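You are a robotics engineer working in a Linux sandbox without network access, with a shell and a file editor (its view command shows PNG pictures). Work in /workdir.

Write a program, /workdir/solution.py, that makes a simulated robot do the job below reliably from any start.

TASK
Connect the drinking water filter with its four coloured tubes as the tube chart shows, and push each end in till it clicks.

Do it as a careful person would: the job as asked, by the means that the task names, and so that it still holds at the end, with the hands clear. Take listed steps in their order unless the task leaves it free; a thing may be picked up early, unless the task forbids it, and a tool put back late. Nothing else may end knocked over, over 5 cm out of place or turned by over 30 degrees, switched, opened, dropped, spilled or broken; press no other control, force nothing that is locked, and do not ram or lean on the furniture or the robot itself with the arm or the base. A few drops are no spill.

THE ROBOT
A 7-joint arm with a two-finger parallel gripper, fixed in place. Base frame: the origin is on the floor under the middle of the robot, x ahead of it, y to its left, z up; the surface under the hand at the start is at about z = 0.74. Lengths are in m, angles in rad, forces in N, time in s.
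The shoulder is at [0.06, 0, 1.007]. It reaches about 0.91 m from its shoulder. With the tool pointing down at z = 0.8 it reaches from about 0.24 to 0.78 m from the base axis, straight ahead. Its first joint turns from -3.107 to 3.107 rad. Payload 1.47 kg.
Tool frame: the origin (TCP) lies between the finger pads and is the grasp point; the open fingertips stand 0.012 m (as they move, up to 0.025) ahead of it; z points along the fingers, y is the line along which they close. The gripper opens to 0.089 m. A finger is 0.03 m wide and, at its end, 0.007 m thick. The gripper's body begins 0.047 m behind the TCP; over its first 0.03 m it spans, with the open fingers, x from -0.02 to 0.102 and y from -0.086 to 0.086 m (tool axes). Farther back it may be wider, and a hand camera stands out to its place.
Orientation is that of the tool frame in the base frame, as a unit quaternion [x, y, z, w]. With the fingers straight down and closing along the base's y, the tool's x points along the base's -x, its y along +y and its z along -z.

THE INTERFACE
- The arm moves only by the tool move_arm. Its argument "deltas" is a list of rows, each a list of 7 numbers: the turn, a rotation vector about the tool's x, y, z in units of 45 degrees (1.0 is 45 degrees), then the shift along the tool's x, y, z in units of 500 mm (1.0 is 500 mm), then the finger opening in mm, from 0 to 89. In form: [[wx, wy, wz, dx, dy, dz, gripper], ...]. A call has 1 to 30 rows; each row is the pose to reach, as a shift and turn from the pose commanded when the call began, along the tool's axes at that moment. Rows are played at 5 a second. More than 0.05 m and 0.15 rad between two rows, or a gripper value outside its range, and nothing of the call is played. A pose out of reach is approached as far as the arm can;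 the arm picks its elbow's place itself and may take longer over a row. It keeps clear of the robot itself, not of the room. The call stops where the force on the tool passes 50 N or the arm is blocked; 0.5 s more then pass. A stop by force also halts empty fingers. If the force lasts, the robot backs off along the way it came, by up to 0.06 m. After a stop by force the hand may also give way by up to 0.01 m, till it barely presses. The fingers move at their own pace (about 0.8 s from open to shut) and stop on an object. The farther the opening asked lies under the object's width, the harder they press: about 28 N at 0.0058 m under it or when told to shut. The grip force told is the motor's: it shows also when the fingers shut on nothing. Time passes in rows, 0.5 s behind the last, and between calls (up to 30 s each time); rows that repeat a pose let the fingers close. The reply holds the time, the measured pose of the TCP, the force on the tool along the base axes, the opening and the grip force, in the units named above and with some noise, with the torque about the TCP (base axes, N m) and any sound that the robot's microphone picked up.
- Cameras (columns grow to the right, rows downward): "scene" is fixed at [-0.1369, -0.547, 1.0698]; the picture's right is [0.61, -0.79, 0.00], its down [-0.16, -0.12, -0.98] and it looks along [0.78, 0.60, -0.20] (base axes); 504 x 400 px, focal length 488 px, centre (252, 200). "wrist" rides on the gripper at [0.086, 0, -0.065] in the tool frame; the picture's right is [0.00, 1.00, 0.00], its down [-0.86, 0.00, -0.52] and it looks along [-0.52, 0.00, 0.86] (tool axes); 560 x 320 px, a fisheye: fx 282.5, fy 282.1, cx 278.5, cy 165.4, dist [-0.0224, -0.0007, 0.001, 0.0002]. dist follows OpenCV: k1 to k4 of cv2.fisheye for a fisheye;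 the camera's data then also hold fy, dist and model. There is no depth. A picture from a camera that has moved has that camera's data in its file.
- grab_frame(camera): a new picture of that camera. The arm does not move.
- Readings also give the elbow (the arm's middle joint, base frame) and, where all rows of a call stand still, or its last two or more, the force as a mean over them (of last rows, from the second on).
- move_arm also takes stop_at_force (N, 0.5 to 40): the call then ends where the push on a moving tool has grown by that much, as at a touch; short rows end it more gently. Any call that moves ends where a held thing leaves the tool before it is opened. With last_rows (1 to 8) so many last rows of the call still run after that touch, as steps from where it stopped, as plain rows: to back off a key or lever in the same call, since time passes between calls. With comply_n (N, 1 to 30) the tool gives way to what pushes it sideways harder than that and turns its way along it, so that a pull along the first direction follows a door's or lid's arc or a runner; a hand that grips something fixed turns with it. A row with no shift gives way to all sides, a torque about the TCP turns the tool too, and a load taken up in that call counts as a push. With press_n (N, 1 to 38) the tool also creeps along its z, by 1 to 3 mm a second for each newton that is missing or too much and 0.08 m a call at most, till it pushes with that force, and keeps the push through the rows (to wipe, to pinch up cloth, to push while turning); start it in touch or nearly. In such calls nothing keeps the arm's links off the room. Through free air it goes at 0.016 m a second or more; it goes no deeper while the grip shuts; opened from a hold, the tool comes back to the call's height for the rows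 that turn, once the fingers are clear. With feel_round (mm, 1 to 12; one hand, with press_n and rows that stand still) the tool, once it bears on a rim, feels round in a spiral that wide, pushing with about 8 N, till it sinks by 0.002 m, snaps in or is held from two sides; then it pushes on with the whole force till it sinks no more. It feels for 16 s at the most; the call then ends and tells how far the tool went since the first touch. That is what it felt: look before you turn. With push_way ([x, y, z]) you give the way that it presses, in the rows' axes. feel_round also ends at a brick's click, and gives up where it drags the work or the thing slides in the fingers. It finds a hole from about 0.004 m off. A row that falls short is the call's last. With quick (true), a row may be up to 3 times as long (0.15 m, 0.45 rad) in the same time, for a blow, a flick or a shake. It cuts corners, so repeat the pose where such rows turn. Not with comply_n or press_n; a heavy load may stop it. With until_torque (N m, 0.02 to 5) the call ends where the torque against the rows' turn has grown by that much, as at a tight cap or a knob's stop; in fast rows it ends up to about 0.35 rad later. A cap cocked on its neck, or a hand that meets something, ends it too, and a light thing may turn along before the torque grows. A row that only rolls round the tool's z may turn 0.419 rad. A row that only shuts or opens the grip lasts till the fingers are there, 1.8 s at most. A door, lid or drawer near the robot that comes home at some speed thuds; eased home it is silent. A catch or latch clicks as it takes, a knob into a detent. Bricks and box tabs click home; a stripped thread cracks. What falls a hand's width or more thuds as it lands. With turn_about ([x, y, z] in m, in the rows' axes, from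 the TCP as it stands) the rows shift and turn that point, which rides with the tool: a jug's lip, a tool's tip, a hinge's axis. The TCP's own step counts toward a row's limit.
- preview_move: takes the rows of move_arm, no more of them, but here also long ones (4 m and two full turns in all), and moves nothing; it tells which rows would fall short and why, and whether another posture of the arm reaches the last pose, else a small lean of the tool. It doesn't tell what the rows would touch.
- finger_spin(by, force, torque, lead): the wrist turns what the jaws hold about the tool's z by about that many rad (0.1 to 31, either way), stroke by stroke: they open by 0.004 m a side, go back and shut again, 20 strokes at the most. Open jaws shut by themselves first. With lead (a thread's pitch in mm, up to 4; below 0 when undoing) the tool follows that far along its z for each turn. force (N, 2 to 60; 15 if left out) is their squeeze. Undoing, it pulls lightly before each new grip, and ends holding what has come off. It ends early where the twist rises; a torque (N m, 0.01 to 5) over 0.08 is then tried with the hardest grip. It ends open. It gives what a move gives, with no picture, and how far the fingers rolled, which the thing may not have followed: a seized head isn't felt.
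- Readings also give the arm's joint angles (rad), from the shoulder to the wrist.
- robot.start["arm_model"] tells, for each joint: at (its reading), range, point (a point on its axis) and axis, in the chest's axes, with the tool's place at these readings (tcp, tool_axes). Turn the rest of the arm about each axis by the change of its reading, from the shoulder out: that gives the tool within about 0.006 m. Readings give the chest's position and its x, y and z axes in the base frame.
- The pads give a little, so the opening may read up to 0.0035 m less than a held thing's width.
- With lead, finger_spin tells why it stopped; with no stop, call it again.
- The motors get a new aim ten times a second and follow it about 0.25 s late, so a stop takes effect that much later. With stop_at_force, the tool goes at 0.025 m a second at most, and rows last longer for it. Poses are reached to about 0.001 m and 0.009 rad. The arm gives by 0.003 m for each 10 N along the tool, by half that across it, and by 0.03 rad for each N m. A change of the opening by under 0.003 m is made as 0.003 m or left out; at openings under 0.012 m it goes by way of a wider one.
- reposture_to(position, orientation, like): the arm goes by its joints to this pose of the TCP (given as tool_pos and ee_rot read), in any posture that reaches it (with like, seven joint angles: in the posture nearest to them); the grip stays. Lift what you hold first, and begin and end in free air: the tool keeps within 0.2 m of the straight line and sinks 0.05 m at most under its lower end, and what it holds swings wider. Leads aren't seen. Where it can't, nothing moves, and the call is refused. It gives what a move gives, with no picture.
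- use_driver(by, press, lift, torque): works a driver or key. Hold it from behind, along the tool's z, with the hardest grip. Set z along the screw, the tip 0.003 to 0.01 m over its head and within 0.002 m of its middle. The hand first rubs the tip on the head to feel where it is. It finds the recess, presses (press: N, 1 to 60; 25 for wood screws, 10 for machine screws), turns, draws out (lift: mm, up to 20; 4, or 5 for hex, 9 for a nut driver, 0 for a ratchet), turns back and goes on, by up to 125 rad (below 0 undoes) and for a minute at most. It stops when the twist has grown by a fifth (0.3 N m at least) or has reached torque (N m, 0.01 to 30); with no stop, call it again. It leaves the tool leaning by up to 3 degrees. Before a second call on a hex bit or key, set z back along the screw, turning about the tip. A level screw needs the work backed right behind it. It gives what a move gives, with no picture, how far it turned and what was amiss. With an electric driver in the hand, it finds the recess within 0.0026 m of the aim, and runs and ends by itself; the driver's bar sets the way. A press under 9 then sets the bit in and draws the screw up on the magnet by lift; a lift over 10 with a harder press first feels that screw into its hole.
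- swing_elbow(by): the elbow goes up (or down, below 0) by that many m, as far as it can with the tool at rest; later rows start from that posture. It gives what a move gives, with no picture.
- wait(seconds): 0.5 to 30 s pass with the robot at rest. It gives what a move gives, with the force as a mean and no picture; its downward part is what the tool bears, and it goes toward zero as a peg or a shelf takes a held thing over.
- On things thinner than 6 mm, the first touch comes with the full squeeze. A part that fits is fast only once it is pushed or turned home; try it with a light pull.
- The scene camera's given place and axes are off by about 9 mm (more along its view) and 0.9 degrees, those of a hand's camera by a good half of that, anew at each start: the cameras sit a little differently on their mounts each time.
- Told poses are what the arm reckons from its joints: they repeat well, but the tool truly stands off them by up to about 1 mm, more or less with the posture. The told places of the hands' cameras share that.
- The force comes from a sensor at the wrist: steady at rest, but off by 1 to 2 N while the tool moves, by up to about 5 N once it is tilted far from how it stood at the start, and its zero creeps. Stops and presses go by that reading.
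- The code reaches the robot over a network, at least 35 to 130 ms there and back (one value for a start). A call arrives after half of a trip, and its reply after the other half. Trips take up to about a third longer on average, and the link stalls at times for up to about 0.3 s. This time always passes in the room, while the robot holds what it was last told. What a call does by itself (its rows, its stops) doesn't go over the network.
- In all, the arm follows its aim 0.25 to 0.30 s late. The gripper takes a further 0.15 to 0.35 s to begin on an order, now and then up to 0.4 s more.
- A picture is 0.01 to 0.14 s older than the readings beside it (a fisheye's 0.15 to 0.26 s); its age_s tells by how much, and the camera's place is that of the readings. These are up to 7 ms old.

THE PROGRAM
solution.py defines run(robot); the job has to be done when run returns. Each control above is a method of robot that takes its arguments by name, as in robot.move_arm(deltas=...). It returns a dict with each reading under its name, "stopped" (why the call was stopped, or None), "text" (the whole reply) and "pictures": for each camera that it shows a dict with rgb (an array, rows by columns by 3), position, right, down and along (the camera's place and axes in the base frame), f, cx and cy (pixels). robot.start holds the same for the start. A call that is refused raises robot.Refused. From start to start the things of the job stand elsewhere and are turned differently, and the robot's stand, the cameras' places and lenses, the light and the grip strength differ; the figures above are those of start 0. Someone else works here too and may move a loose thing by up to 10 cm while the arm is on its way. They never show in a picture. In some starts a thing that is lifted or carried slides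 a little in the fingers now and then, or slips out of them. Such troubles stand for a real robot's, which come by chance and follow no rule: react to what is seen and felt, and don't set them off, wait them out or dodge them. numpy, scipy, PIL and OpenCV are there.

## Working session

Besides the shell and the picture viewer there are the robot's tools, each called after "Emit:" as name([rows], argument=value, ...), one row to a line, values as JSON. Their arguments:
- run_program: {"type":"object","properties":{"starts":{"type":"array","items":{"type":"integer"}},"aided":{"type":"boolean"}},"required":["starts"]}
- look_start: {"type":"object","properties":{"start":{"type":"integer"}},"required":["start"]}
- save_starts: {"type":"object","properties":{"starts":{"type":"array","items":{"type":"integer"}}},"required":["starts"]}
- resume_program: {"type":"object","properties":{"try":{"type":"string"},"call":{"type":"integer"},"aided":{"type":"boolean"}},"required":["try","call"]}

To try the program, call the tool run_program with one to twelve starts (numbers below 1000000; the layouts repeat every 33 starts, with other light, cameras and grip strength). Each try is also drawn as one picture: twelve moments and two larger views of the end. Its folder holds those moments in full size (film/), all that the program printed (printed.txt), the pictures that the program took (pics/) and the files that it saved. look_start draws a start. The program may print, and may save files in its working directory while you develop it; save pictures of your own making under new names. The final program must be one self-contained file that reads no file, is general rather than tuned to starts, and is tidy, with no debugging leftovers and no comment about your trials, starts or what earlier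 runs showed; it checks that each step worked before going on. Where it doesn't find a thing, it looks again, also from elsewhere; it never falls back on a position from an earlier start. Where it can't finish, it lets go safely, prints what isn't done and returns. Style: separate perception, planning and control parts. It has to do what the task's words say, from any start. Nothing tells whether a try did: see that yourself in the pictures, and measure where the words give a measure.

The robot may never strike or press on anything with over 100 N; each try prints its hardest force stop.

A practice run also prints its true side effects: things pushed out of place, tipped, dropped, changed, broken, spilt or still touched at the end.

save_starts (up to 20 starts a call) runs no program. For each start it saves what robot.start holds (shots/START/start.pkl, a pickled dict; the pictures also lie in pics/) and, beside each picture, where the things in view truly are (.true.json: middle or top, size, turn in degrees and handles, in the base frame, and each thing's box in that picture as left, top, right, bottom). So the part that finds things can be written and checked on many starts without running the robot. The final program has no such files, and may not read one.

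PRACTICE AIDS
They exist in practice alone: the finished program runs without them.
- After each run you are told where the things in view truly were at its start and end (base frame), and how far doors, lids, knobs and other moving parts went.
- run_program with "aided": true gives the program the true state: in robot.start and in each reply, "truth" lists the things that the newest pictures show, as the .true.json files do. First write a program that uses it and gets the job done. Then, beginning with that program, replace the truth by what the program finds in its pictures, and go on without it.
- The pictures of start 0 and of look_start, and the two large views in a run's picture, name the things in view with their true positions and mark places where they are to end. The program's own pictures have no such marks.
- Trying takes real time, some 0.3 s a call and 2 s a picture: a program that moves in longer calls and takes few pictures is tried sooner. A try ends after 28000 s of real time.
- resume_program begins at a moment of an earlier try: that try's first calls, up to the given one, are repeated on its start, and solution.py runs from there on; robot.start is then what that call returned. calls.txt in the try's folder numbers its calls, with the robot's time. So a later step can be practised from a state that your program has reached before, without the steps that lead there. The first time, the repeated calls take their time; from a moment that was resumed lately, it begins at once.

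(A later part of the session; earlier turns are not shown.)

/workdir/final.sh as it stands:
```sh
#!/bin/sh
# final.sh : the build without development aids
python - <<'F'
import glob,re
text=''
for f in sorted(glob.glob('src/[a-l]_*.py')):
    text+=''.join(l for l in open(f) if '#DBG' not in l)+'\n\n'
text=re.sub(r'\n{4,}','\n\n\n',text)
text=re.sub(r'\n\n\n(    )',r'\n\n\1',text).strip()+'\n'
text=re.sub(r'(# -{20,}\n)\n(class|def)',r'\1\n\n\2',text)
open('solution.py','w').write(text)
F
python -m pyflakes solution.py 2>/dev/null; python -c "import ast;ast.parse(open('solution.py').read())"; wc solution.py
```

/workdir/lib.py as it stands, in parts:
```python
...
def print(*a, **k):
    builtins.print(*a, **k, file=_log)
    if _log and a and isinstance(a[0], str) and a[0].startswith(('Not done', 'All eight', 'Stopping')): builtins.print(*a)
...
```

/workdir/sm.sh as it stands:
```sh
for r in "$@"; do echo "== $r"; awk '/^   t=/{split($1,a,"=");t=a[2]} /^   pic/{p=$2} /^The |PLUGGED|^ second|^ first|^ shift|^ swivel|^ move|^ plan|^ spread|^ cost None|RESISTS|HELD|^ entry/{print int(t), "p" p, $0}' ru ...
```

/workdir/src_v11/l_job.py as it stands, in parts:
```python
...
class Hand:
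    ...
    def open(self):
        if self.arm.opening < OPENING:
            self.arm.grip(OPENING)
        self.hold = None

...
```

View /workdir/viz/a.png

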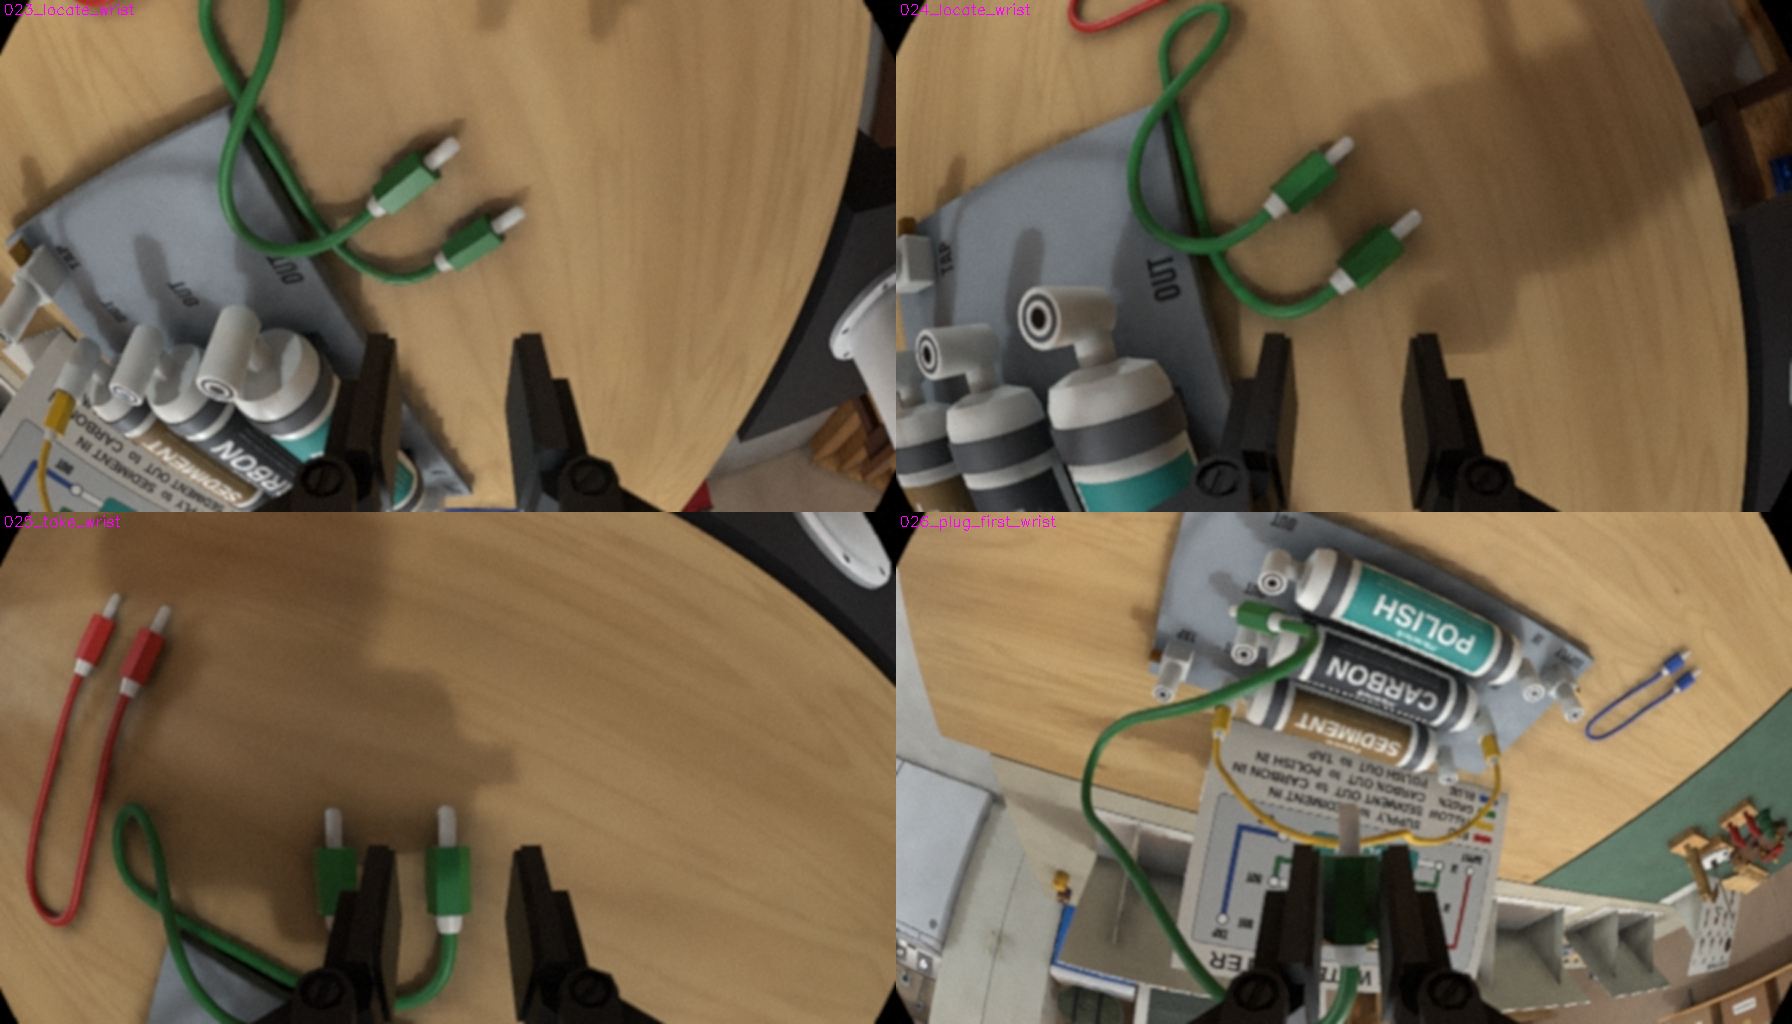

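```bash
cd /workdir && cat > fg.py <<'F'
import glob,re,sys
import numpy as np
rows=[]
for f in sorted(glob.glob('runs/02[4-7]_*/log.txt')+glob.glob('runs/03[5-9]_*/log.txt')):
    L=open(f).read().splitlines()
    for i,l in enumerate(L):
        if l.startswith(' END take') and 'tilt 90.0' in l:
            prev=None
            for m in L[i+1:i+8]:
                g=re.match(r'\s+t=([\d.]+) \[(.*?)\] \[(.*?)\] err \[(.*?)\] F \[(.*?)\] T \[(.*?)\] w ([\d.]+)',m)
                if not g: continue
                if float(g[7])<0.02 and prev:
                    p=np.array(g[2].split(),float);a=np.array(g[3].split(),float);F=np.array(eval(g[5]));F0=np.array(eval(prev[5]))
                    p0=np.array(prev[2].split(),float)
                    pit=np.radians(a[1]);corner=p0[2]-0.025*np.cos(pit)-0.015*abs(np.sin(pit))
                    rows.append((np.linalg.norm(F-F0),f.split('/')[1],g[1],a,round((corner-0.74)*1000,1),(F-F0).round(1),g[7],'STOP' if 'passed its limit' in m else ''))
                    break
                prev=g
rows.sort(key=lambda r:-r[0])
print(len(rows))
for r in rows[:25]: print(*r[1:])
print()
for r in rows:
    if abs(r[3][1]-37)<2: print(*r[1:])
F
python fg.py
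```

```text
134
037_start148 246.1 [-156.   37.    0.] 3.3 [-1.8 -0.5  3.4] 0.0168 STOP
037_start154 41.4 [146. -15.   0.] 2.2 [-0.1 -0.1  2.8] 0.016 
036_start109 308.9 [145.  37.   0.] 1.6 [-0.2  0.4  2.4] 0.0176 
037_start142 294.7 [145.  37.   0.] 2.2 [ 0.8 -0.2  2.1] 0.0176 
024_start24 287.1 [-198.   45.    0.] 0.6 [-0.4 -1.   1.4] 0.0176 
024_start23 721.0 [-115.   37.   -1.] 1.0 [ 1.1  0.3 -0.4] 0.0167 
037_start159 791.9 [183.  44.   0.] 0.1 [0.4 0.  1. ] 0.0167 
027_start45 48.9 [174.  51.   0.] 0.3 [-0.4 -0.7  0.7] 0.0166 
035_start96 545.3 [-169.   45.    0.] 0.4 [-0.1 -0.2  1. ] 0.0168 
027_start59 301.3 [-164.   45.    0.] 0.9 [ 0.6 -0.2  0.8] 0.0167 
035_start86 223.6 [-153.   37.    0.] 0.3 [ 0.4 -0.6  0.7] 0.0172 
035_start97 239.8 [-150.   45.    0.] 0.0 [-0.2  0.4  0.9] 0.0168 
036_start114 108.9 [53. 51.  0.] -0.5 [-0.2 -0.9 -0.4] 0.0168 
024_start31 230.8 [-150.   45.    0.] -0.2 [-0.1  0.5  0.8] 0.0169 
036_start114 598.8 [-157.   51.    0.] -0.7 [ 0.8  0.4 -0.1] 0.0168 
036_start130 219.7 [-150.   45.    0.] 0.8 [0.1 0.2 0.8] 0.0168 
036_start119 209.8 [-153.   36.    0.] -0.0 [-0.2  0.5  0.6] 0.0168 
035_start88 1158.8 [-163.   37.    0.] 1.6 [-0.2 -0.5  0.5] 0.0171 
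027_start29 524.8 [-199.   45.    0.] 1.7 [ 0.  -0.4  0.6] 0.0176 
024_start15 812.1 [-157.   51.    0.] 1.2 [-0.6  0.  -0.3] 0.0168 
024_start7 238.2 [-179.   51.    1.] 1.3 [-0.1 -0.2  0.6] 0.0175 
024_start25 49.2 [181.  58.   0.] 0.3 [ 0.5 -0.3  0.1] 0.0167 
036_start116 449.8 [-79.  51.   0.] 1.6 [ 0.  -0.3  0.5] 0.0168 
027_start59 45.9 [187.   5.   0.] 2.1 [ 0.  -0.4  0.4] 0.0167 
027_start59 108.8 [-29.  51.   0.] 0.8 [ 0.2 -0.1  0.5] 0.0167 

037_start148 246.1 [-156.   37.    0.] 3.3 [-1.8 -0.5  3.4] 0.0168 STOP
036_start109 308.9 [145.  37.   0.] 1.6 [-0.2  0.4  2.4] 0.0176 
037_start142 294.7 [145.  37.   0.] 2.2 [ 0.8 -0.2  2.1] 0.0176 
024_start23 721.0 [-115.   37.   -1.] 1.0 [ 1.1  0.3 -0.4] 0.0167 
035_start86 223.6 [-153.   37.    0.] 0.3 [ 0.4 -0.6  0.7] 0.0172 
036_start119 209.8 [-153.   36.    0.] -0.0 [-0.2  0.5  0.6] 0.0168 
035_start88 1158.8 [-163.   37.    0.] 1.6 [-0.2 -0.5  0.5] 0.0171 
024_start24 725.1 [176.  37.   0.] 3.4 [0.1 0.  0.3] 0.0166 
036_start118 856.3 [205.  37.   0.] 1.0 [-0.2 -0.2 -0.1] 0.0172 
027_start33 504.6 [-152.   37.    0.] 0.5 [0.2 0.1 0.2] 0.0168 
035_start96 45.7 [186.  37.   0.] 0.4 [0.1 0.2 0.2] 0.0168 
035_start92 562.3 [-163.   37.    0.] 1.0 [0.1 0.  0.2] 0.0167 
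036_start115 290.8 [-155.   36.    0.] 1.8 [ 0.1  0.1 -0.1] 0.0168 
027_start33 394.4 [77. 38.  0.] 0.9 [ 0.1 -0.1 -0.1] 0.0168 
027_start53 208.3 [-153.   37.    0.] 0.6 [-0.1  0.1  0. ] 0.017 
027_start58 669.5 [168.  37.   0.] 0.2 [0. 0. 0.] 0.0172 
```

```bash
cd /workdir && grep -n -B8 -A4 "passed its limit" runs/036_start115/log.txt | cut -c1-400; grep -c "passed its limit" runs/0*/log.txt | grep -v ":0"; grep -h "hardest" runs/035_start66/log.txt | tail -1 | cut -c1-300;  W=150 sh sm.sh 035_start66
```

```text
229-   t=275.3 [ 0.4344 -0.1241  0.8326] [-105   33    0] err [ 0.1 -0.2 -0.3] F [0.3, 0.1, -1.0] T [-0.12, 0.05, -0.05] w 0.0308 q [-0.1  0.1 -0.   2.4 -0.7  0.9  2.3] el 1.29
230-   pic 28 locate
231- END found2 green m0.91 [ 0.4148 -0.2156  0.7457] az+90 -64 tilt 87.3 err [ 0.7  0.7 -1. ] true yaw -63.0 tilt 90
232- END found2 green m0.90 [ 0.3954 -0.1768  0.7476] az+90 -65 tilt 91.0 err [0.2 0.5 0.5] true yaw -64.0 tilt 90
233- plan 8.5 6.2 lean 53 [-155.   37.   -0.] -1
234-   t=281.7 [ 0.4166 -0.1664  0.8099] [-155   37    0] err [0.1 0.3 0.1] F [-0.1, -0.2, -1.5] T [-0.06, 0.08, -0.02] w 0.0308 q [-0.1  0.4 -0.1  2.1 -0.4  1.3  2.7] el 1.26
235-   pic 29 take
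236- END take green m0.89 [ 0.3954 -0.1761  0.7472] az+90 -65 tilt 90.0 err [0.3 1.2 0.2] true yaw -64.0 tilt 90
237:   t=287.4 [ 0.4177 -0.1669  0.7717] [-155   37    1] err [ 1.2 -0.7  1.9] F [-0.7, -0.3, -0.7] T [-0.06, 0.0, -0.01] w 0.0308 q [-0.1  0.5 -0.1  2.1 -0.4  1.2  2.7] el 1.25 stops so far: 1, the hardest at 50 N stopped in row 5: the force on the tool passed its limit at 50 N (the readings are from after the stop); the commanded pose is now the measured one
238-   t=288.8 [ 0.4166 -0.1652  0.7708] [-155   36    0] err [0.1 1.  1. ] F [-0.1, -0.4, -1.5] T [-0.04, 0.09, -0.03] w 0.0308 q [-0.1  0.5 -0.1  2.1 -0.4  1.2  2.7] el 1.25 stops so far: 1, the hardest at 50 N stopped in row 2: the force on the tool changed by as much as was asked; the commanded pose now lies on the row's line, as far along as the tool got
239-   t=290.8 [ 0.4166 -0.1652  0.7708] [-155   36    0] err [0. 0. 0.] F [0.0, -0.3, -1.6] T [-0.06, 0.11, -0.03] w 0.0168 q [-0.1  0.5 -0.1  2.1 -0.4  1.2  2.7] el 1.25 stops so far: 1, the hardest at 50 N
240-   t=291.8 [ 0.4162 -0.1664  0.7748] [-155   37    0] err [-0.3 -0.2  0. ] F [0.0, -0.3, -1.6] T [-0.04, 0.1, -0.03] w 0.0168 q [-0.1  0.5 -0.1  2.1 -0.4  1.2  2.7] el 1.25 stops so far: 1, the hardest at 50 N
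241- drag 0
runs/015_start1/log.txt:1
runs/015_start10/log.txt:2
runs/015_start12/log.txt:2
runs/017_start10/log.txt:1
runs/027_start33/log.txt:5
runs/036_start115/log.txt:1
runs/037_start148/log.txt:1
== 035_start66
28 p8 move [((1.3), 105, ([170., -15., 0.]), ([0.625, 0.364, 0.77 ])), None]
95 p9 The yellow tube: it is pinched and drags something along.
135 p12 move [((1.1), 85, ([179., 5., 0.]), ([0.59 , 0.363, 0.768])), None]
197 p13 The yellow tube: it is pinched and drags something along.
233 p16 plan 3.6 1.4 lean 45 [-152. 45. -0.] -1
316 p18 first POLISH IN 82 -1
362 p20 PLUGGED green POLISH IN 1 0.0
401 p27 second CARBON OUT 1.0 0.1 lean 32 [-107. -14. -0.] round 90 to -60 wide 0.0
480 p30 PLUGGED green CARBON OUT 1 0.001
495 p32 move [((1.3), 105, ([-154., -15., -0.]), ([ 0.63 , -0.339, 0.77 ])), None]
622 p35 plan 2.6 1.1 lean 39 [88. 51. 0.] 1
650 p37 first SUPPLY 172 1
691 p39 PLUGGED red SUPPLY 1 0.0015000000000000005
713 p44 second SEDIMENT IN 0.8 0.1 lean 32 [ 96. -43. 3.] round -91 to -68 wide 0.0
778 p47 PLUGGED red SEDIMENT IN 1 0.0005
786 p49 move [((1.0), 85, ([199., 5., -0.]), ([0.471, 0.485, 0.768])), None]
855 p52 plan 2.3 1.0 lean 39 [-84. 51. -0.] -1
883 p54 first POLISH OUT -150 -1
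928 p56 PLUGGED blue POLISH OUT 1 0.0005
950 p61 second TAP 0.6 0.3 lean 32 [-91. -43. -5.] round 34 to -98 wide 0.0
1014 p64 PLUGGED blue TAP 1 0.001
```

```bash
cd /workdir && sh final.sh && grep -n "DBG\|dbg\|print(\|open(\|pickle\|truth" solution.py; awk 'length>140' solution.py | wc -l
```

```text
  2057  12763 107241 solution.py
1519:            print("The arm keeps its posture:", refusal)
1613:    def open(self):
1619:        self.open()
1661:            self.open()
1716:        self.open()
1725:            return self.open()
1735:            self.open()
1775:        self.hand.open()
1794:                print(f"The {tube.colour} tube: {trouble}.")
2054:        print(f"Stopping: {trouble}.")
2057:    print("Not done: " + ", ".join(job.undone()) if job.undone() else "All eight ends are home.")
2
```

Emit:
run_program(starts=[1000,1001,1002,1003,1004,1005,1006,1007,1008,1009,1010,1011])

```text
start 1000: the program ran to its end; ended at 1095 s after 509 calls; force stops 0; side effects: none; picture: runs/038_start1000/film.png
truly, at the start (base frame, m): red tube middle [0.741, -0.277, 0.747]; red tube end middle [0.66, -0.331, 0.748], turned -44.0 degrees; red tube end middle [0.671, -0.347, 0.748], turned -56.0 degrees; yellow tube middle [0.614, 0.421, 0.744]; yellow tube end middle [0.485, 0.405, 0.747], turned -73.0 degrees; yellow tube end middle [0.498, 0.363, 0.747], turned -73.0 degrees; green tube middle [0.667, -0.24, 0.744]; green tube end middle [0.554, -0.175, 0.747], turned -111.0 degrees; green tube end middle [0.541, -0.217, 0.747], turned -110.0 degrees; blue tube middle [0.613, 0.536, 0.744]; blue tube end middle [0.513, 0.533, 0.747], turned -76.0 degrees; blue tube end middle [0.524, 0.491, 0.747], turned -76.0 degrees
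truly, at the end (base frame, m): red tube middle [0.629, 0.259, 0.908]; red tube end middle [0.701, 0.237, 0.822], turned -118.0 degrees; red tube end middle [0.558, 0.297, 0.822], turned -75.0 degrees; yellow tube middle [0.635, 0.101, 0.912]; yellow tube end middle [0.7, -0.013, 0.822], turned 19.0 degrees; yellow tube end middle [0.629, 0.237, 0.822], turned -102.0 degrees; green tube middle [0.601, 0.112, 0.928]; green tube end middle [0.557, 0.237, 0.822], turned -161.0 degrees; green tube end middle [0.628, -0.013, 0.822], turned -135.0 degrees; blue tube middle [0.631, -0.042, 0.913]; blue tube end middle [0.557, -0.013, 0.823], turned -55.0 degrees; blue tube end middle [0.7, -0.073, 0.822], turned -71.0 degrees; drinking water filter middle [0.629, 0.112, 0.778], turned -90.0 degrees
All eight ends are home.

start 1001: the program ran to its end; ended at 941 s after 452 calls; force stops 0; side effects: none; picture: runs/038_start1001/film.png
truly, at the start (base frame, m): red tube middle [0.496, -0.247, 0.744]; red tube end middle [0.396, -0.243, 0.747], turned -80.0 degrees; red tube end middle [0.404, -0.286, 0.747], turned -80.0 degrees; yellow tube middle [0.482, 0.31, 0.748]; yellow tube end middle [0.361, 0.265, 0.748], turned -59.0 degrees; yellow tube end middle [0.381, 0.229, 0.748], turned -61.0 degrees; green tube middle [0.607, -0.316, 0.744]; green tube end middle [0.48, -0.287, 0.747], turned -93.0 degrees; green tube end middle [0.478, -0.33, 0.747], turned -93.0 degrees; blue tube middle [0.563, 0.277, 0.744]; blue tube end middle [0.463, 0.293, 0.748], turned -86.0 degrees; blue tube end middle [0.468, 0.244, 0.747], turned -84.0 degrees
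truly, at the end (base frame, m): red tube middle [0.541, 0.16, 0.911]; red tube end middle [0.613, 0.134, 0.822], turned -120.0 degrees; red tube end middle [0.469, 0.192, 0.822], turned -124.0 degrees; yellow tube middle [0.548, 0.001, 0.915]; yellow tube end middle [0.541, 0.133, 0.822], turned 23.0 degrees; yellow tube end middle [0.615, -0.116, 0.822], turned 166.0 degrees; green tube middle [0.513, 0.007, 0.927]; green tube end middle [0.469, 0.132, 0.822], turned -179.0 degrees; green tube end middle [0.543, -0.117, 0.822], turned -149.0 degrees; blue tube middle [0.545, -0.145, 0.913]; blue tube end middle [0.471, -0.118, 0.823], turned -62.0 degrees; blue tube end middle [0.615, -0.176, 0.823], turned -69.0 degrees; drinking water filter middle [0.542, 0.008, 0.778], turned -90.0 degrees
All eight ends are home.

start 1002: the program ran to its end; ended at 837 s after 407 calls; force stops 0; side effects: none; picture: runs/038_start1002/film.png
truly, at the start (base frame, m): red tube middle [0.641, -0.484, 0.744]; red tube end middle [0.56, -0.425, 0.747], turned -113.0 degrees; red tube end middle [0.543, -0.465, 0.747], turned -113.0 degrees; yellow tube middle [0.558, 0.095, 0.779]; yellow tube end middle [0.443, 0.135, 0.747], turned -96.0 degrees; yellow tube end middle [0.438, 0.091, 0.747], turned -96.0 degrees; green tube middle [0.531, -0.267, 0.744]; green tube end middle [0.414, -0.206, 0.747], turned -85.0 degrees; green tube end middle [0.418, -0.25, 0.747], turned -85.0 degrees; blue tube middle [0.624, 0.26, 0.744]; blue tube end middle [0.525, 0.243, 0.747], turned -67.0 degrees; blue tube end middle [0.542, 0.202, 0.747], turned -67.0 degrees; drinking water filter middle [0.674, -0.048, 0.778], turned -90.0 degrees
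truly, at the end (base frame, m): red tube middle [0.674, 0.103, 0.911]; red tube end middle [0.746, 0.077, 0.822], turned -134.0 degrees; red tube end middle [0.603, 0.136, 0.822], turned -129.0 degrees; yellow tube middle [0.698, -0.055, 0.928]; yellow tube end middle [0.746, -0.173, 0.822], turned 142.0 degrees; yellow tube end middle [0.675, 0.076, 0.822], turned -125.0 degrees; green tube middle [0.601, -0.064, 0.907]; green tube end middle [0.603, 0.076, 0.822], turned -166.0 degrees; green tube end middle [0.674, -0.173, 0.822], turned -173.0 degrees; blue tube middle [0.675, -0.203, 0.912]; blue tube end middle [0.603, -0.173, 0.822], turned -55.0 degrees; blue tube end middle [0.746, -0.234, 0.822], turned -72.0 degrees; drinking water filter middle [0.674, -0.048, 0.778], turned -90.0 degrees
All eight ends are home.

start 1003: the program ran to its end; ended at 861 s after 401 calls; force stops 0; side effects: none; picture: runs/038_start1003/film.png
truly, at the start (base frame, m): red tube middle [0.49, -0.354, 0.744]; red tube end middle [0.401, -0.309, 0.747], turned -104.0 degrees; red tube end middle [0.39, -0.351, 0.747], turned -104.0 degrees; yellow tube middle [0.504, 0.271, 0.744]; yellow tube end middle [0.377, 0.245, 0.747], turned -69.0 degrees; yellow tube end middle [0.393, 0.204, 0.747], turned -69.0 degrees; green tube middle [0.524, -0.213, 0.755]; green tube end middle [0.401, -0.176, 0.747], turned -95.0 degrees; green tube end middle [0.398, -0.22, 0.747], turned -95.0 degrees; blue tube middle [0.592, 0.37, 0.744]; blue tube end middle [0.492, 0.374, 0.747], turned -79.0 degrees; blue tube end middle [0.5, 0.331, 0.747], turned -80.0 degrees; drinking water filter middle [0.57, 0.003, 0.778], turned -94.0 degrees
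truly, at the end (base frame, m): red tube middle [0.58, 0.154, 0.911]; red tube end middle [0.649, 0.124, 0.822], turned -129.0 degrees; red tube end middle [0.51, 0.192, 0.822], turned -121.0 degrees; yellow tube middle [0.573, -0.008, 0.911]; yellow tube end middle [0.578, 0.127, 0.822], turned 50.0 degrees; yellow tube end middle [0.634, -0.126, 0.822], turned 171.0 degrees; green tube middle [0.536, 0.012, 0.925]; green tube end middle [0.506, 0.132, 0.822], turned -180.0 degrees; green tube end middle [0.562, -0.121, 0.822], turned -133.0 degrees; blue tube middle [0.562, -0.15, 0.913]; blue tube end middle [0.49, -0.117, 0.822], turned -63.0 degrees; blue tube end middle [0.63, -0.186, 0.822], turned -75.0 degrees; drinking water filter middle [0.57, 0.003, 0.778], turned -94.0 degrees
All eight ends are home.

start 1004: the program ran to its end; ended at 1074 s after 481 calls; force stops 0; side effects: none; picture: runs/038_start1004/film.png
truly, at the start (base frame, m): red tube middle [0.481, -0.327, 0.751]; red tube end middle [0.382, -0.327, 0.747], turned -77.0 degrees; red tube end middle [0.392, -0.37, 0.748], turned -78.0 degrees; yellow tube middle [0.516, 0.231, 0.756]; yellow tube end middle [0.395, 0.266, 0.749], turned -98.0 degrees; yellow tube end middle [0.388, 0.222, 0.748], turned -100.0 degrees; green tube middle [0.645, -0.358, 0.744]; green tube end middle [0.555, -0.264, 0.747], turned -127.0 degrees; green tube end middle [0.529, -0.299, 0.747], turned -127.0 degrees; blue tube middle [0.638, 0.313, 0.744]; blue tube end middle [0.572, 0.388, 0.747], turned -126.0 degrees; blue tube end middle [0.546, 0.352, 0.747], turned -126.0 degrees; drinking water filter middle [0.593, -0.004, 0.778], turned -90.0 degrees
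truly, at the end (base frame, m): red tube middle [0.593, 0.157, 0.91]; red tube end middle [0.665, 0.121, 0.822], turned -146.0 degrees; red tube end middle [0.522, 0.181, 0.822], turned -126.0 degrees; yellow tube middle [0.592, -0.008, 0.91]; yellow tube end middle [0.593, 0.12, 0.822], turned 8.0 degrees; yellow tube end middle [0.664, -0.129, 0.822], turned 151.0 degrees; green tube middle [0.557, -0.006, 0.927]; green tube end middle [0.521, 0.12, 0.822], turned 175.0 degrees; green tube end middle [0.592, -0.129, 0.822], turned -170.0 degrees; blue tube middle [0.595, -0.157, 0.91]; blue tube end middle [0.665, -0.19, 0.822], turned 95.0 degrees; blue tube end middle [0.521, -0.129, 0.822], turned 42.0 degrees; drinking water filter middle [0.593, -0.004, 0.778], turned -90.0 degrees
The green tube: it is caught on the way.
The green tube: something is in the fingers' way.
All eight ends are home.

start 1005: the program ran to its end; ended at 1097 s after 532 calls; force stops 0; side effects: none; picture: runs/038_start1005/film.png
truly, at the start (base frame, m): red tube middle [0.543, -0.278, 0.744]; red tube end middle [0.445, -0.297, 0.747], turned -66.0 degrees; red tube end middle [0.463, -0.337, 0.747], turned -66.0 degrees; yellow tube middle [0.632, 0.324, 0.744]; yellow tube end middle [0.503, 0.337, 0.747], turned -86.0 degrees; yellow tube end middle [0.506, 0.293, 0.747], turned -86.0 degrees; green tube middle [0.679, -0.217, 0.744]; green tube end middle [0.55, -0.231, 0.747], turned -74.0 degrees; green tube end middle [0.563, -0.273, 0.748], turned -74.0 degrees; blue tube middle [0.498, 0.364, 0.752]; blue tube end middle [0.404, 0.33, 0.749], turned -57.0 degrees; blue tube end middle [0.428, 0.293, 0.748], turned -58.0 degrees; drinking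 water filter middle [0.623, 0.045, 0.778], turned -88.0 degrees
truly, at the end (base frame, m): red tube middle [0.616, 0.194, 0.911]; red tube end middle [0.69, 0.174, 0.822], turned -150.0 degrees; red tube end middle [0.544, 0.227, 0.822], turned -121.0 degrees; yellow tube middle [0.63, 0.034, 0.913]; yellow tube end middle [0.7, -0.076, 0.822], turned 53.0 degrees; yellow tube end middle [0.618, 0.17, 0.822], turned -100.0 degrees; green tube middle [0.588, 0.045, 0.928]; green tube end middle [0.628, -0.079, 0.822], turned 36.0 degrees; green tube end middle [0.546, 0.167, 0.822], turned 1.0 degrees; blue tube middle [0.626, -0.115, 0.912]; blue tube end middle [0.557, -0.083, 0.822], turned -35.0 degrees; blue tube end middle [0.703, -0.136, 0.822], turned -56.0 degrees; drinking water filter middle [0.623, 0.045, 0.778], turned -88.0 degrees
All eight ends are home.

start 1006: the program ran to its end; ended at 855 s after 410 calls; force stops 0; side effects: none; picture: runs/038_start1006/film.png
truly, at the start (base frame, m): red tube middle [0.472, -0.364, 0.744]; red tube end middle [0.372, -0.35, 0.747], turned -86.0 degrees; red tube end middle [0.376, -0.394, 0.747], turned -86.0 degrees; yellow tube middle [0.479, 0.173, 0.744]; yellow tube end middle [0.372, 0.15, 0.747], turned -95.0 degrees; yellow tube end middle [0.368, 0.106, 0.747], turned -95.0 degrees; green tube middle [0.468, -0.238, 0.751]; green tube end middle [0.4, -0.175, 0.747], turned -64.0 degrees; green tube end middle [0.419, -0.214, 0.747], turned -63.0 degrees; blue tube middle [0.514, 0.276, 0.744]; blue tube end middle [0.421, 0.314, 0.747], turned -99.0 degrees; blue tube end middle [0.414, 0.27, 0.747], turned -99.0 degrees; drinking water filter middle [0.593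, -0.052, 0.778], turned -90.0 degrees
truly, at the end (base frame, m): red tube middle [0.593, 0.1, 0.911]; red tube end middle [0.664, 0.073, 0.822], turned -121.0 degrees; red tube end middle [0.521, 0.132, 0.822], turned -127.0 degrees; yellow tube middle [0.623, -0.057, 0.922]; yellow tube end middle [0.665, -0.177, 0.822], turned 83.0 degrees; yellow tube end middle [0.593, 0.072, 0.822], turned -120.0 degrees; green tube middle [0.52, -0.066, 0.862]; green tube end middle [0.521, 0.072, 0.822], turned -150.0 degrees; green tube end middle [0.593, -0.177, 0.822], turned -177.0 degrees; blue tube middle [0.594, -0.207, 0.912]; blue tube end middle [0.522, -0.178, 0.822], turned -70.0 degrees; blue tube end middle [0.666, -0.237, 0.822], turned -94.0 degrees; drinking water filter middle [0.593, -0.052, 0.778], turned -90.0 degrees; tube chart middle [0.836, 0.041, 0.873], turned -88.0 degrees
The green tube: the end is not where it was.
All eight ends are home.

start 1007: the program ran to its end; ended at 1158 s after 575 calls; force stops 0; side effects: none; picture: runs/038_start1007/film.png
truly, at the start (base frame, m): red tube middle [0.569, -0.445, 0.744]; red tube end middle [0.495, -0.377, 0.747], turned -120.0 degrees; red tube end middle [0.473, -0.415, 0.747], turned -120.0 degrees; yellow tube middle [0.72, 0.224, 0.744]; yellow tube end middle [0.612, 0.295, 0.747], turned -113.0 degrees; yellow tube end middle [0.594, 0.255, 0.747], turned -113.0 degrees; green tube middle [0.652, -0.284, 0.744]; green tube end middle [0.529, -0.245, 0.747], turned -98.0 degrees; green tube end middle [0.523, -0.288, 0.747], turned -98.0 degrees; blue tube middle [0.509, 0.248, 0.744]; blue tube end middle [0.429, 0.297, 0.747], turned -120.0 degrees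; blue tube end middle [0.407, 0.259, 0.747], turned -120.0 degrees; drinking water filter middle [0.539, 0.004, 0.778], turned -93.0 degrees; tube chart middle [0.831, -0.063, 0.873], turned -88.0 degrees
truly, at the end (base frame, m): red tube middle [0.545, 0.154, 0.908]; red tube end middle [0.616, 0.125, 0.822], turned -120.0 degrees; red tube end middle [0.476, 0.192, 0.822], turned -119.0 degrees; yellow tube middle [0.542, -0.005, 0.912]; yellow tube end middle [0.545, 0.129, 0.822], turned 41.0 degrees; yellow tube end middle [0.603, -0.124, 0.822], turned 161.0 degrees; green tube middle [0.51, 0.005, 0.927]; green tube end middle [0.473, 0.132, 0.822], turned -179.0 degrees; green tube end middle [0.531, -0.12, 0.822], turned -148.0 degrees; blue tube middle [0.536, -0.134, 0.907]; blue tube end middle [0.46, -0.117, 0.823], turned -106.0 degrees; blue tube end middle [0.6, -0.184, 0.822], turned -136.0 degrees; drinking water filter middle [0.538, 0.004, 0.778], turned -93.0 degrees
All eight ends are home.

start 1008: the program ran to its end; ended at 910 s after 477 calls; force stops 0; side effects: none; picture: runs/038_start1008/film.png
truly, at the start (base frame, m): red tube middle [0.714, -0.397, 0.744]; red tube end middle [0.62, -0.36, 0.747], turned -98.0 degrees; red tube end middle [0.614, -0.404, 0.747], turned -99.0 degrees; yellow tube middle [0.472, 0.26, 0.744]; yellow tube end middle [0.358, 0.205, 0.747], turned -63.0 degrees; yellow tube end middle [0.378, 0.166, 0.747], turned -63.0 degrees; green tube middle [0.536, -0.253, 0.744]; green tube end middle [0.404, -0.258, 0.747], turned -70.0 degrees; green tube end middle [0.419, -0.3, 0.747], turned -70.0 degrees; blue tube middle [0.618, 0.399, 0.744]; blue tube end middle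 [0.521, 0.423, 0.747], turned -91.0 degrees; blue tube end middle [0.52, 0.379, 0.747], turned -91.0 degrees
truly, at the end (base frame, m): red tube middle [0.568, 0.153, 0.912]; red tube end middle [0.637, 0.12, 0.822], turned -154.0 degrees; red tube end middle [0.5, 0.193, 0.822], turned -148.0 degrees; yellow tube middle [0.562, -0.009, 0.909]; yellow tube end middle [0.565, 0.126, 0.822], turned 34.0 degrees; yellow tube end middle [0.612, -0.129, 0.822], turned 154.0 degrees; green tube middle [0.502, 0.001, 0.924]; green tube end middle [0.494, 0.133, 0.822], turned -180.0 degrees; green tube end middle [0.54, -0.122, 0.822], turned -177.0 degrees; blue tube middle [0.541, -0.147, 0.913]; blue tube end middle [0.469, -0.115, 0.822], turned -56.0 degrees; blue tube end middle [0.606, -0.189, 0.822], turned -41.0 degrees; drinking water filter middle [0.553, 0.002, 0.778], turned -96.0 degrees
All eight ends are home.

start 1009: the program ran to its end; ended at 1114 s after 537 calls; force stops 0; side effects: none; picture: runs/038_start1009/film.png
truly, at the start (base frame, m): red tube middle [0.727, -0.324, 0.744]; red tube end middle [0.627, -0.322, 0.747], turned -78.0 degrees; red tube end middle [0.635, -0.365, 0.747], turned -79.0 degrees; yellow tube middle [0.734, 0.298, 0.744]; yellow tube end middle [0.62, 0.359, 0.747], turned -110.0 degrees; yellow tube end middle [0.606, 0.318, 0.747], turned -110.0 degrees; green tube middle [0.565, -0.264, 0.744]; green tube end middle [0.462, -0.19, 0.747], turned -123.0 degrees; green tube end middle [0.439, -0.227, 0.747], turned -123.0 degrees; blue tube middle [0.55, 0.349, 0.744]; blue tube end middle [0.463, 0.339, 0.747], turned -89.0 degrees; blue tube end middle [0.464, 0.295, 0.747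], turned -89.0 degrees; drinking water filter middle [0.669, 0.038, 0.778], turned -89.0 degrees
truly, at the end (base frame, m): red tube middle [0.667, 0.189, 0.911]; red tube end middle [0.74, 0.164, 0.822], turned -127.0 degrees; red tube end middle [0.596, 0.222, 0.822], turned -121.0 degrees; yellow tube middle [0.674, 0.028, 0.909]; yellow tube end middle [0.743, -0.086, 0.822], turned -1.0 degrees; yellow tube end middle [0.668, 0.163, 0.822], turned -104.0 degrees; green tube middle [0.619, 0.035, 0.926]; green tube end middle [0.671, -0.086, 0.822], turned 28.0 degrees; green tube end middle [0.596, 0.162, 0.822], turned 13.0 degrees; blue tube middle [0.69, -0.098, 0.891]; blue tube end middle [0.599, -0.088, 0.822], turned 172.0 degrees; blue tube end middle [0.744, -0.146, 0.822], turned 152.0 degrees; drinking water filter middle [0.67, 0.038, 0.778], turned -89.0 degrees
All eight ends are home.

start 1010: the program ran to its end; ended at 929 s after 449 calls; force stops 0; side effects: none; picture: runs/038_start1010/film.png
truly, at the start (base frame, m): red tube middle [0.511, -0.291, 0.744]; red tube end middle [0.412, -0.272, 0.747], turned -88.0 degrees; red tube end middle [0.413, -0.316, 0.747], turned -88.0 degrees; yellow tube middle [0.566, 0.318, 0.744]; yellow tube end middle [0.436, 0.319, 0.747], turned -80.0 degrees; yellow tube end middle [0.443, 0.276, 0.747], turned -82.0 degrees; green tube middle [0.465, -0.206, 0.753]; green tube end middle [0.381, -0.149, 0.747], turned -61.0 degrees; green tube end middle [0.402, -0.188, 0.747], turned -60.0 degrees; blue tube middle [0.658, 0.373, 0.747]; blue tube end middle [0.564, 0.347, 0.753], turned -61.0 degrees; blue tube end middle [0.574, 0.32, 0.748], turned -69.0 degrees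; drinking water filter middle [0.586, 0.001, 0.778], turned -89.0 degrees
truly, at the end (base frame, m): red tube middle [0.582, 0.153, 0.91]; red tube end middle [0.654, 0.128, 0.822], turned -110.0 degrees; red tube end middle [0.51, 0.184, 0.822], turned -107.0 degrees; yellow tube middle [0.595, -0.007, 0.908]; yellow tube end middle [0.661, -0.122, 0.822], turned -39.0 degrees; yellow tube end middle [0.583, 0.125, 0.822], turned -107.0 degrees; green tube middle [0.513, -0.017, 0.872]; green tube end middle [0.511, 0.123, 0.822], turned -170.0 degrees; green tube end middle [0.589, -0.124, 0.822], turned -171.0 degrees; blue tube middle [0.592, -0.152, 0.913]; blue tube end middle [0.518, -0.126, 0.823], turned -71.0 degrees; blue tube end middle [0.663, -0.182, 0.822], turned -84.0 degrees; drinking water filter middle [0.586, 0.001, 0.778], turned -89.0 degrees
All eight ends are home.

start 1011: the program ran to its end; ended at 1039 s after 545 calls; force stops 0; side effects: none; picture: runs/038_start1011/film.png
truly, at the start (base frame, m): red tube middle [0.619, -0.373, 0.744]; red tube end middle [0.519, -0.382, 0.747], turned -72.0 degrees; red tube end middle [0.532, -0.424, 0.747], turned -72.0 degrees; yellow tube middle [0.509, 0.236, 0.744]; yellow tube end middle [0.383, 0.248, 0.747], turned -93.0 degrees; yellow tube end middle [0.381, 0.204, 0.747], turned -93.0 degrees; green tube middle [0.663, -0.274, 0.744]; green tube end middle [0.534, -0.278, 0.747], turned -78.0 degrees; green tube end middle [0.543, -0.321, 0.747], turned -78.0 degrees; blue tube middle [0.708, 0.378, 0.744]; blue tube end middle [0.631, 0.443, 0.747], turned -118.0 degrees; blue tube end middle [0.611, 0.404, 0.747], turned -118.0 degrees; drinking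 water filter middle [0.567, -0.01, 0.778], turned -93.0 degrees
truly, at the end (base frame, m): red tube middle [0.573, 0.142, 0.911]; red tube end middle [0.644, 0.112, 0.822], turned -131.0 degrees; red tube end middle [0.504, 0.178, 0.822], turned -134.0 degrees; yellow tube middle [0.577, -0.021, 0.91]; yellow tube end middle [0.573, 0.115, 0.823], turned 33.0 degrees; yellow tube end middle [0.633, -0.138, 0.822], turned 156.0 degrees; green tube middle [0.538, -0.009, 0.927]; green tube end middle [0.501, 0.118, 0.822], turned 179.0 degrees; green tube end middle [0.561, -0.134, 0.822], turned -153.0 degrees; blue tube middle [0.561, -0.163, 0.912]; blue tube end middle [0.49, -0.131, 0.822], turned -71.0 degrees; blue tube end middle [0.63, -0.198, 0.822], turned -83.0 degrees; drinking water filter middle [0.567, -0.01, 0.778], turned -93.0 degrees
All eight ends are home.
```

View /workdir/runs/038_start1004/film.png

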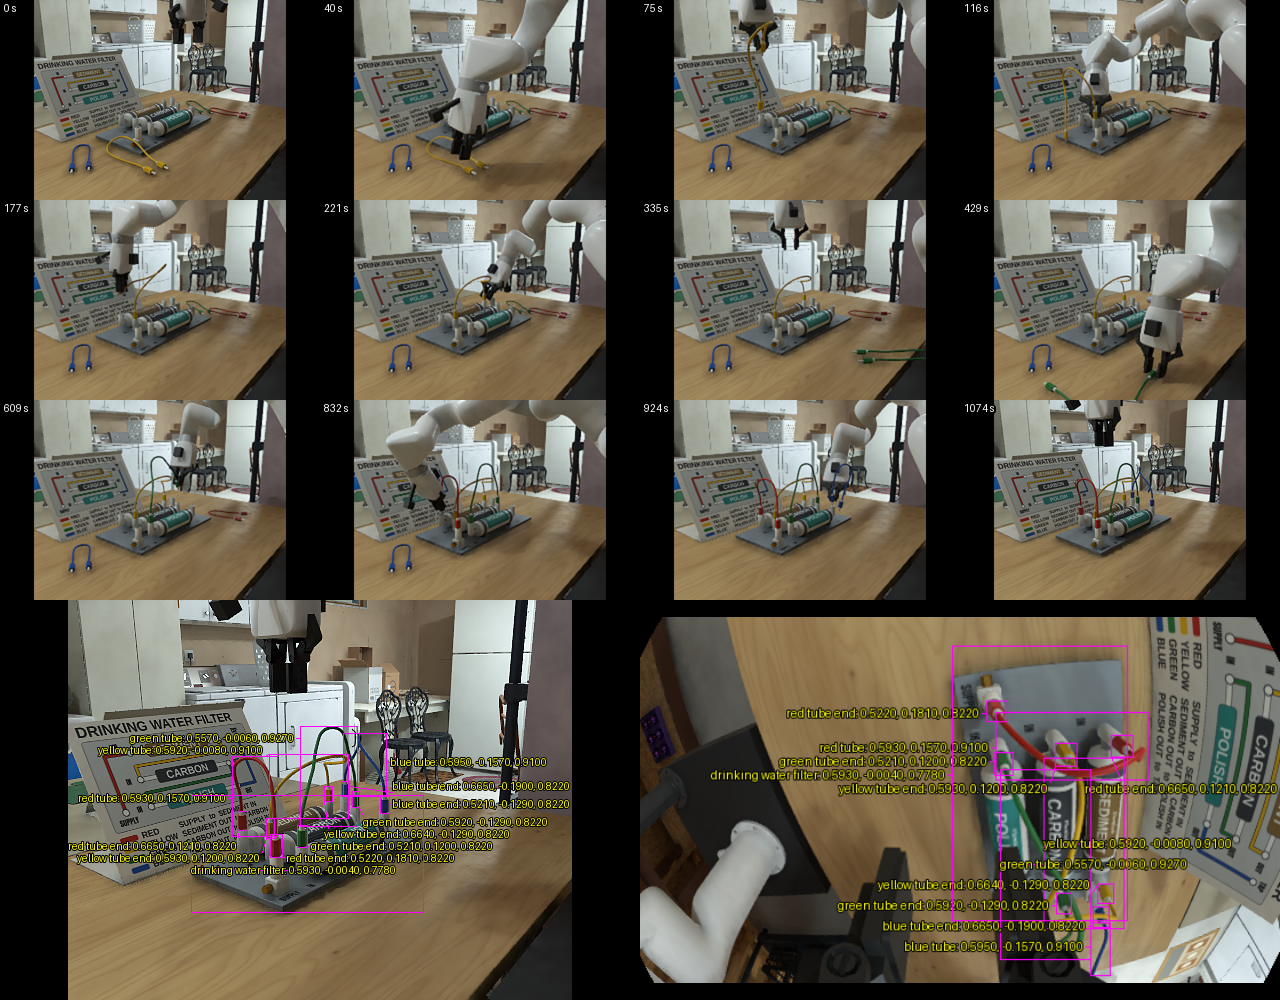

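```bash
cd /workdir && cp solution.py final_v11.py && ls runs/038_start1004 && grep -c . runs/038_start1004/calls.txt && head -5 runs/038_start1004/calls.txt | cut -c1-200
```

```text
calls.txt
film
film.png
pics
printed.txt
solution.py
481
1 2.5 s move_arm
2 2.6 s grab_frame
3 5.6 s move_arm
4 5.8 s grab_frame
5 10.1 s move_arm
```

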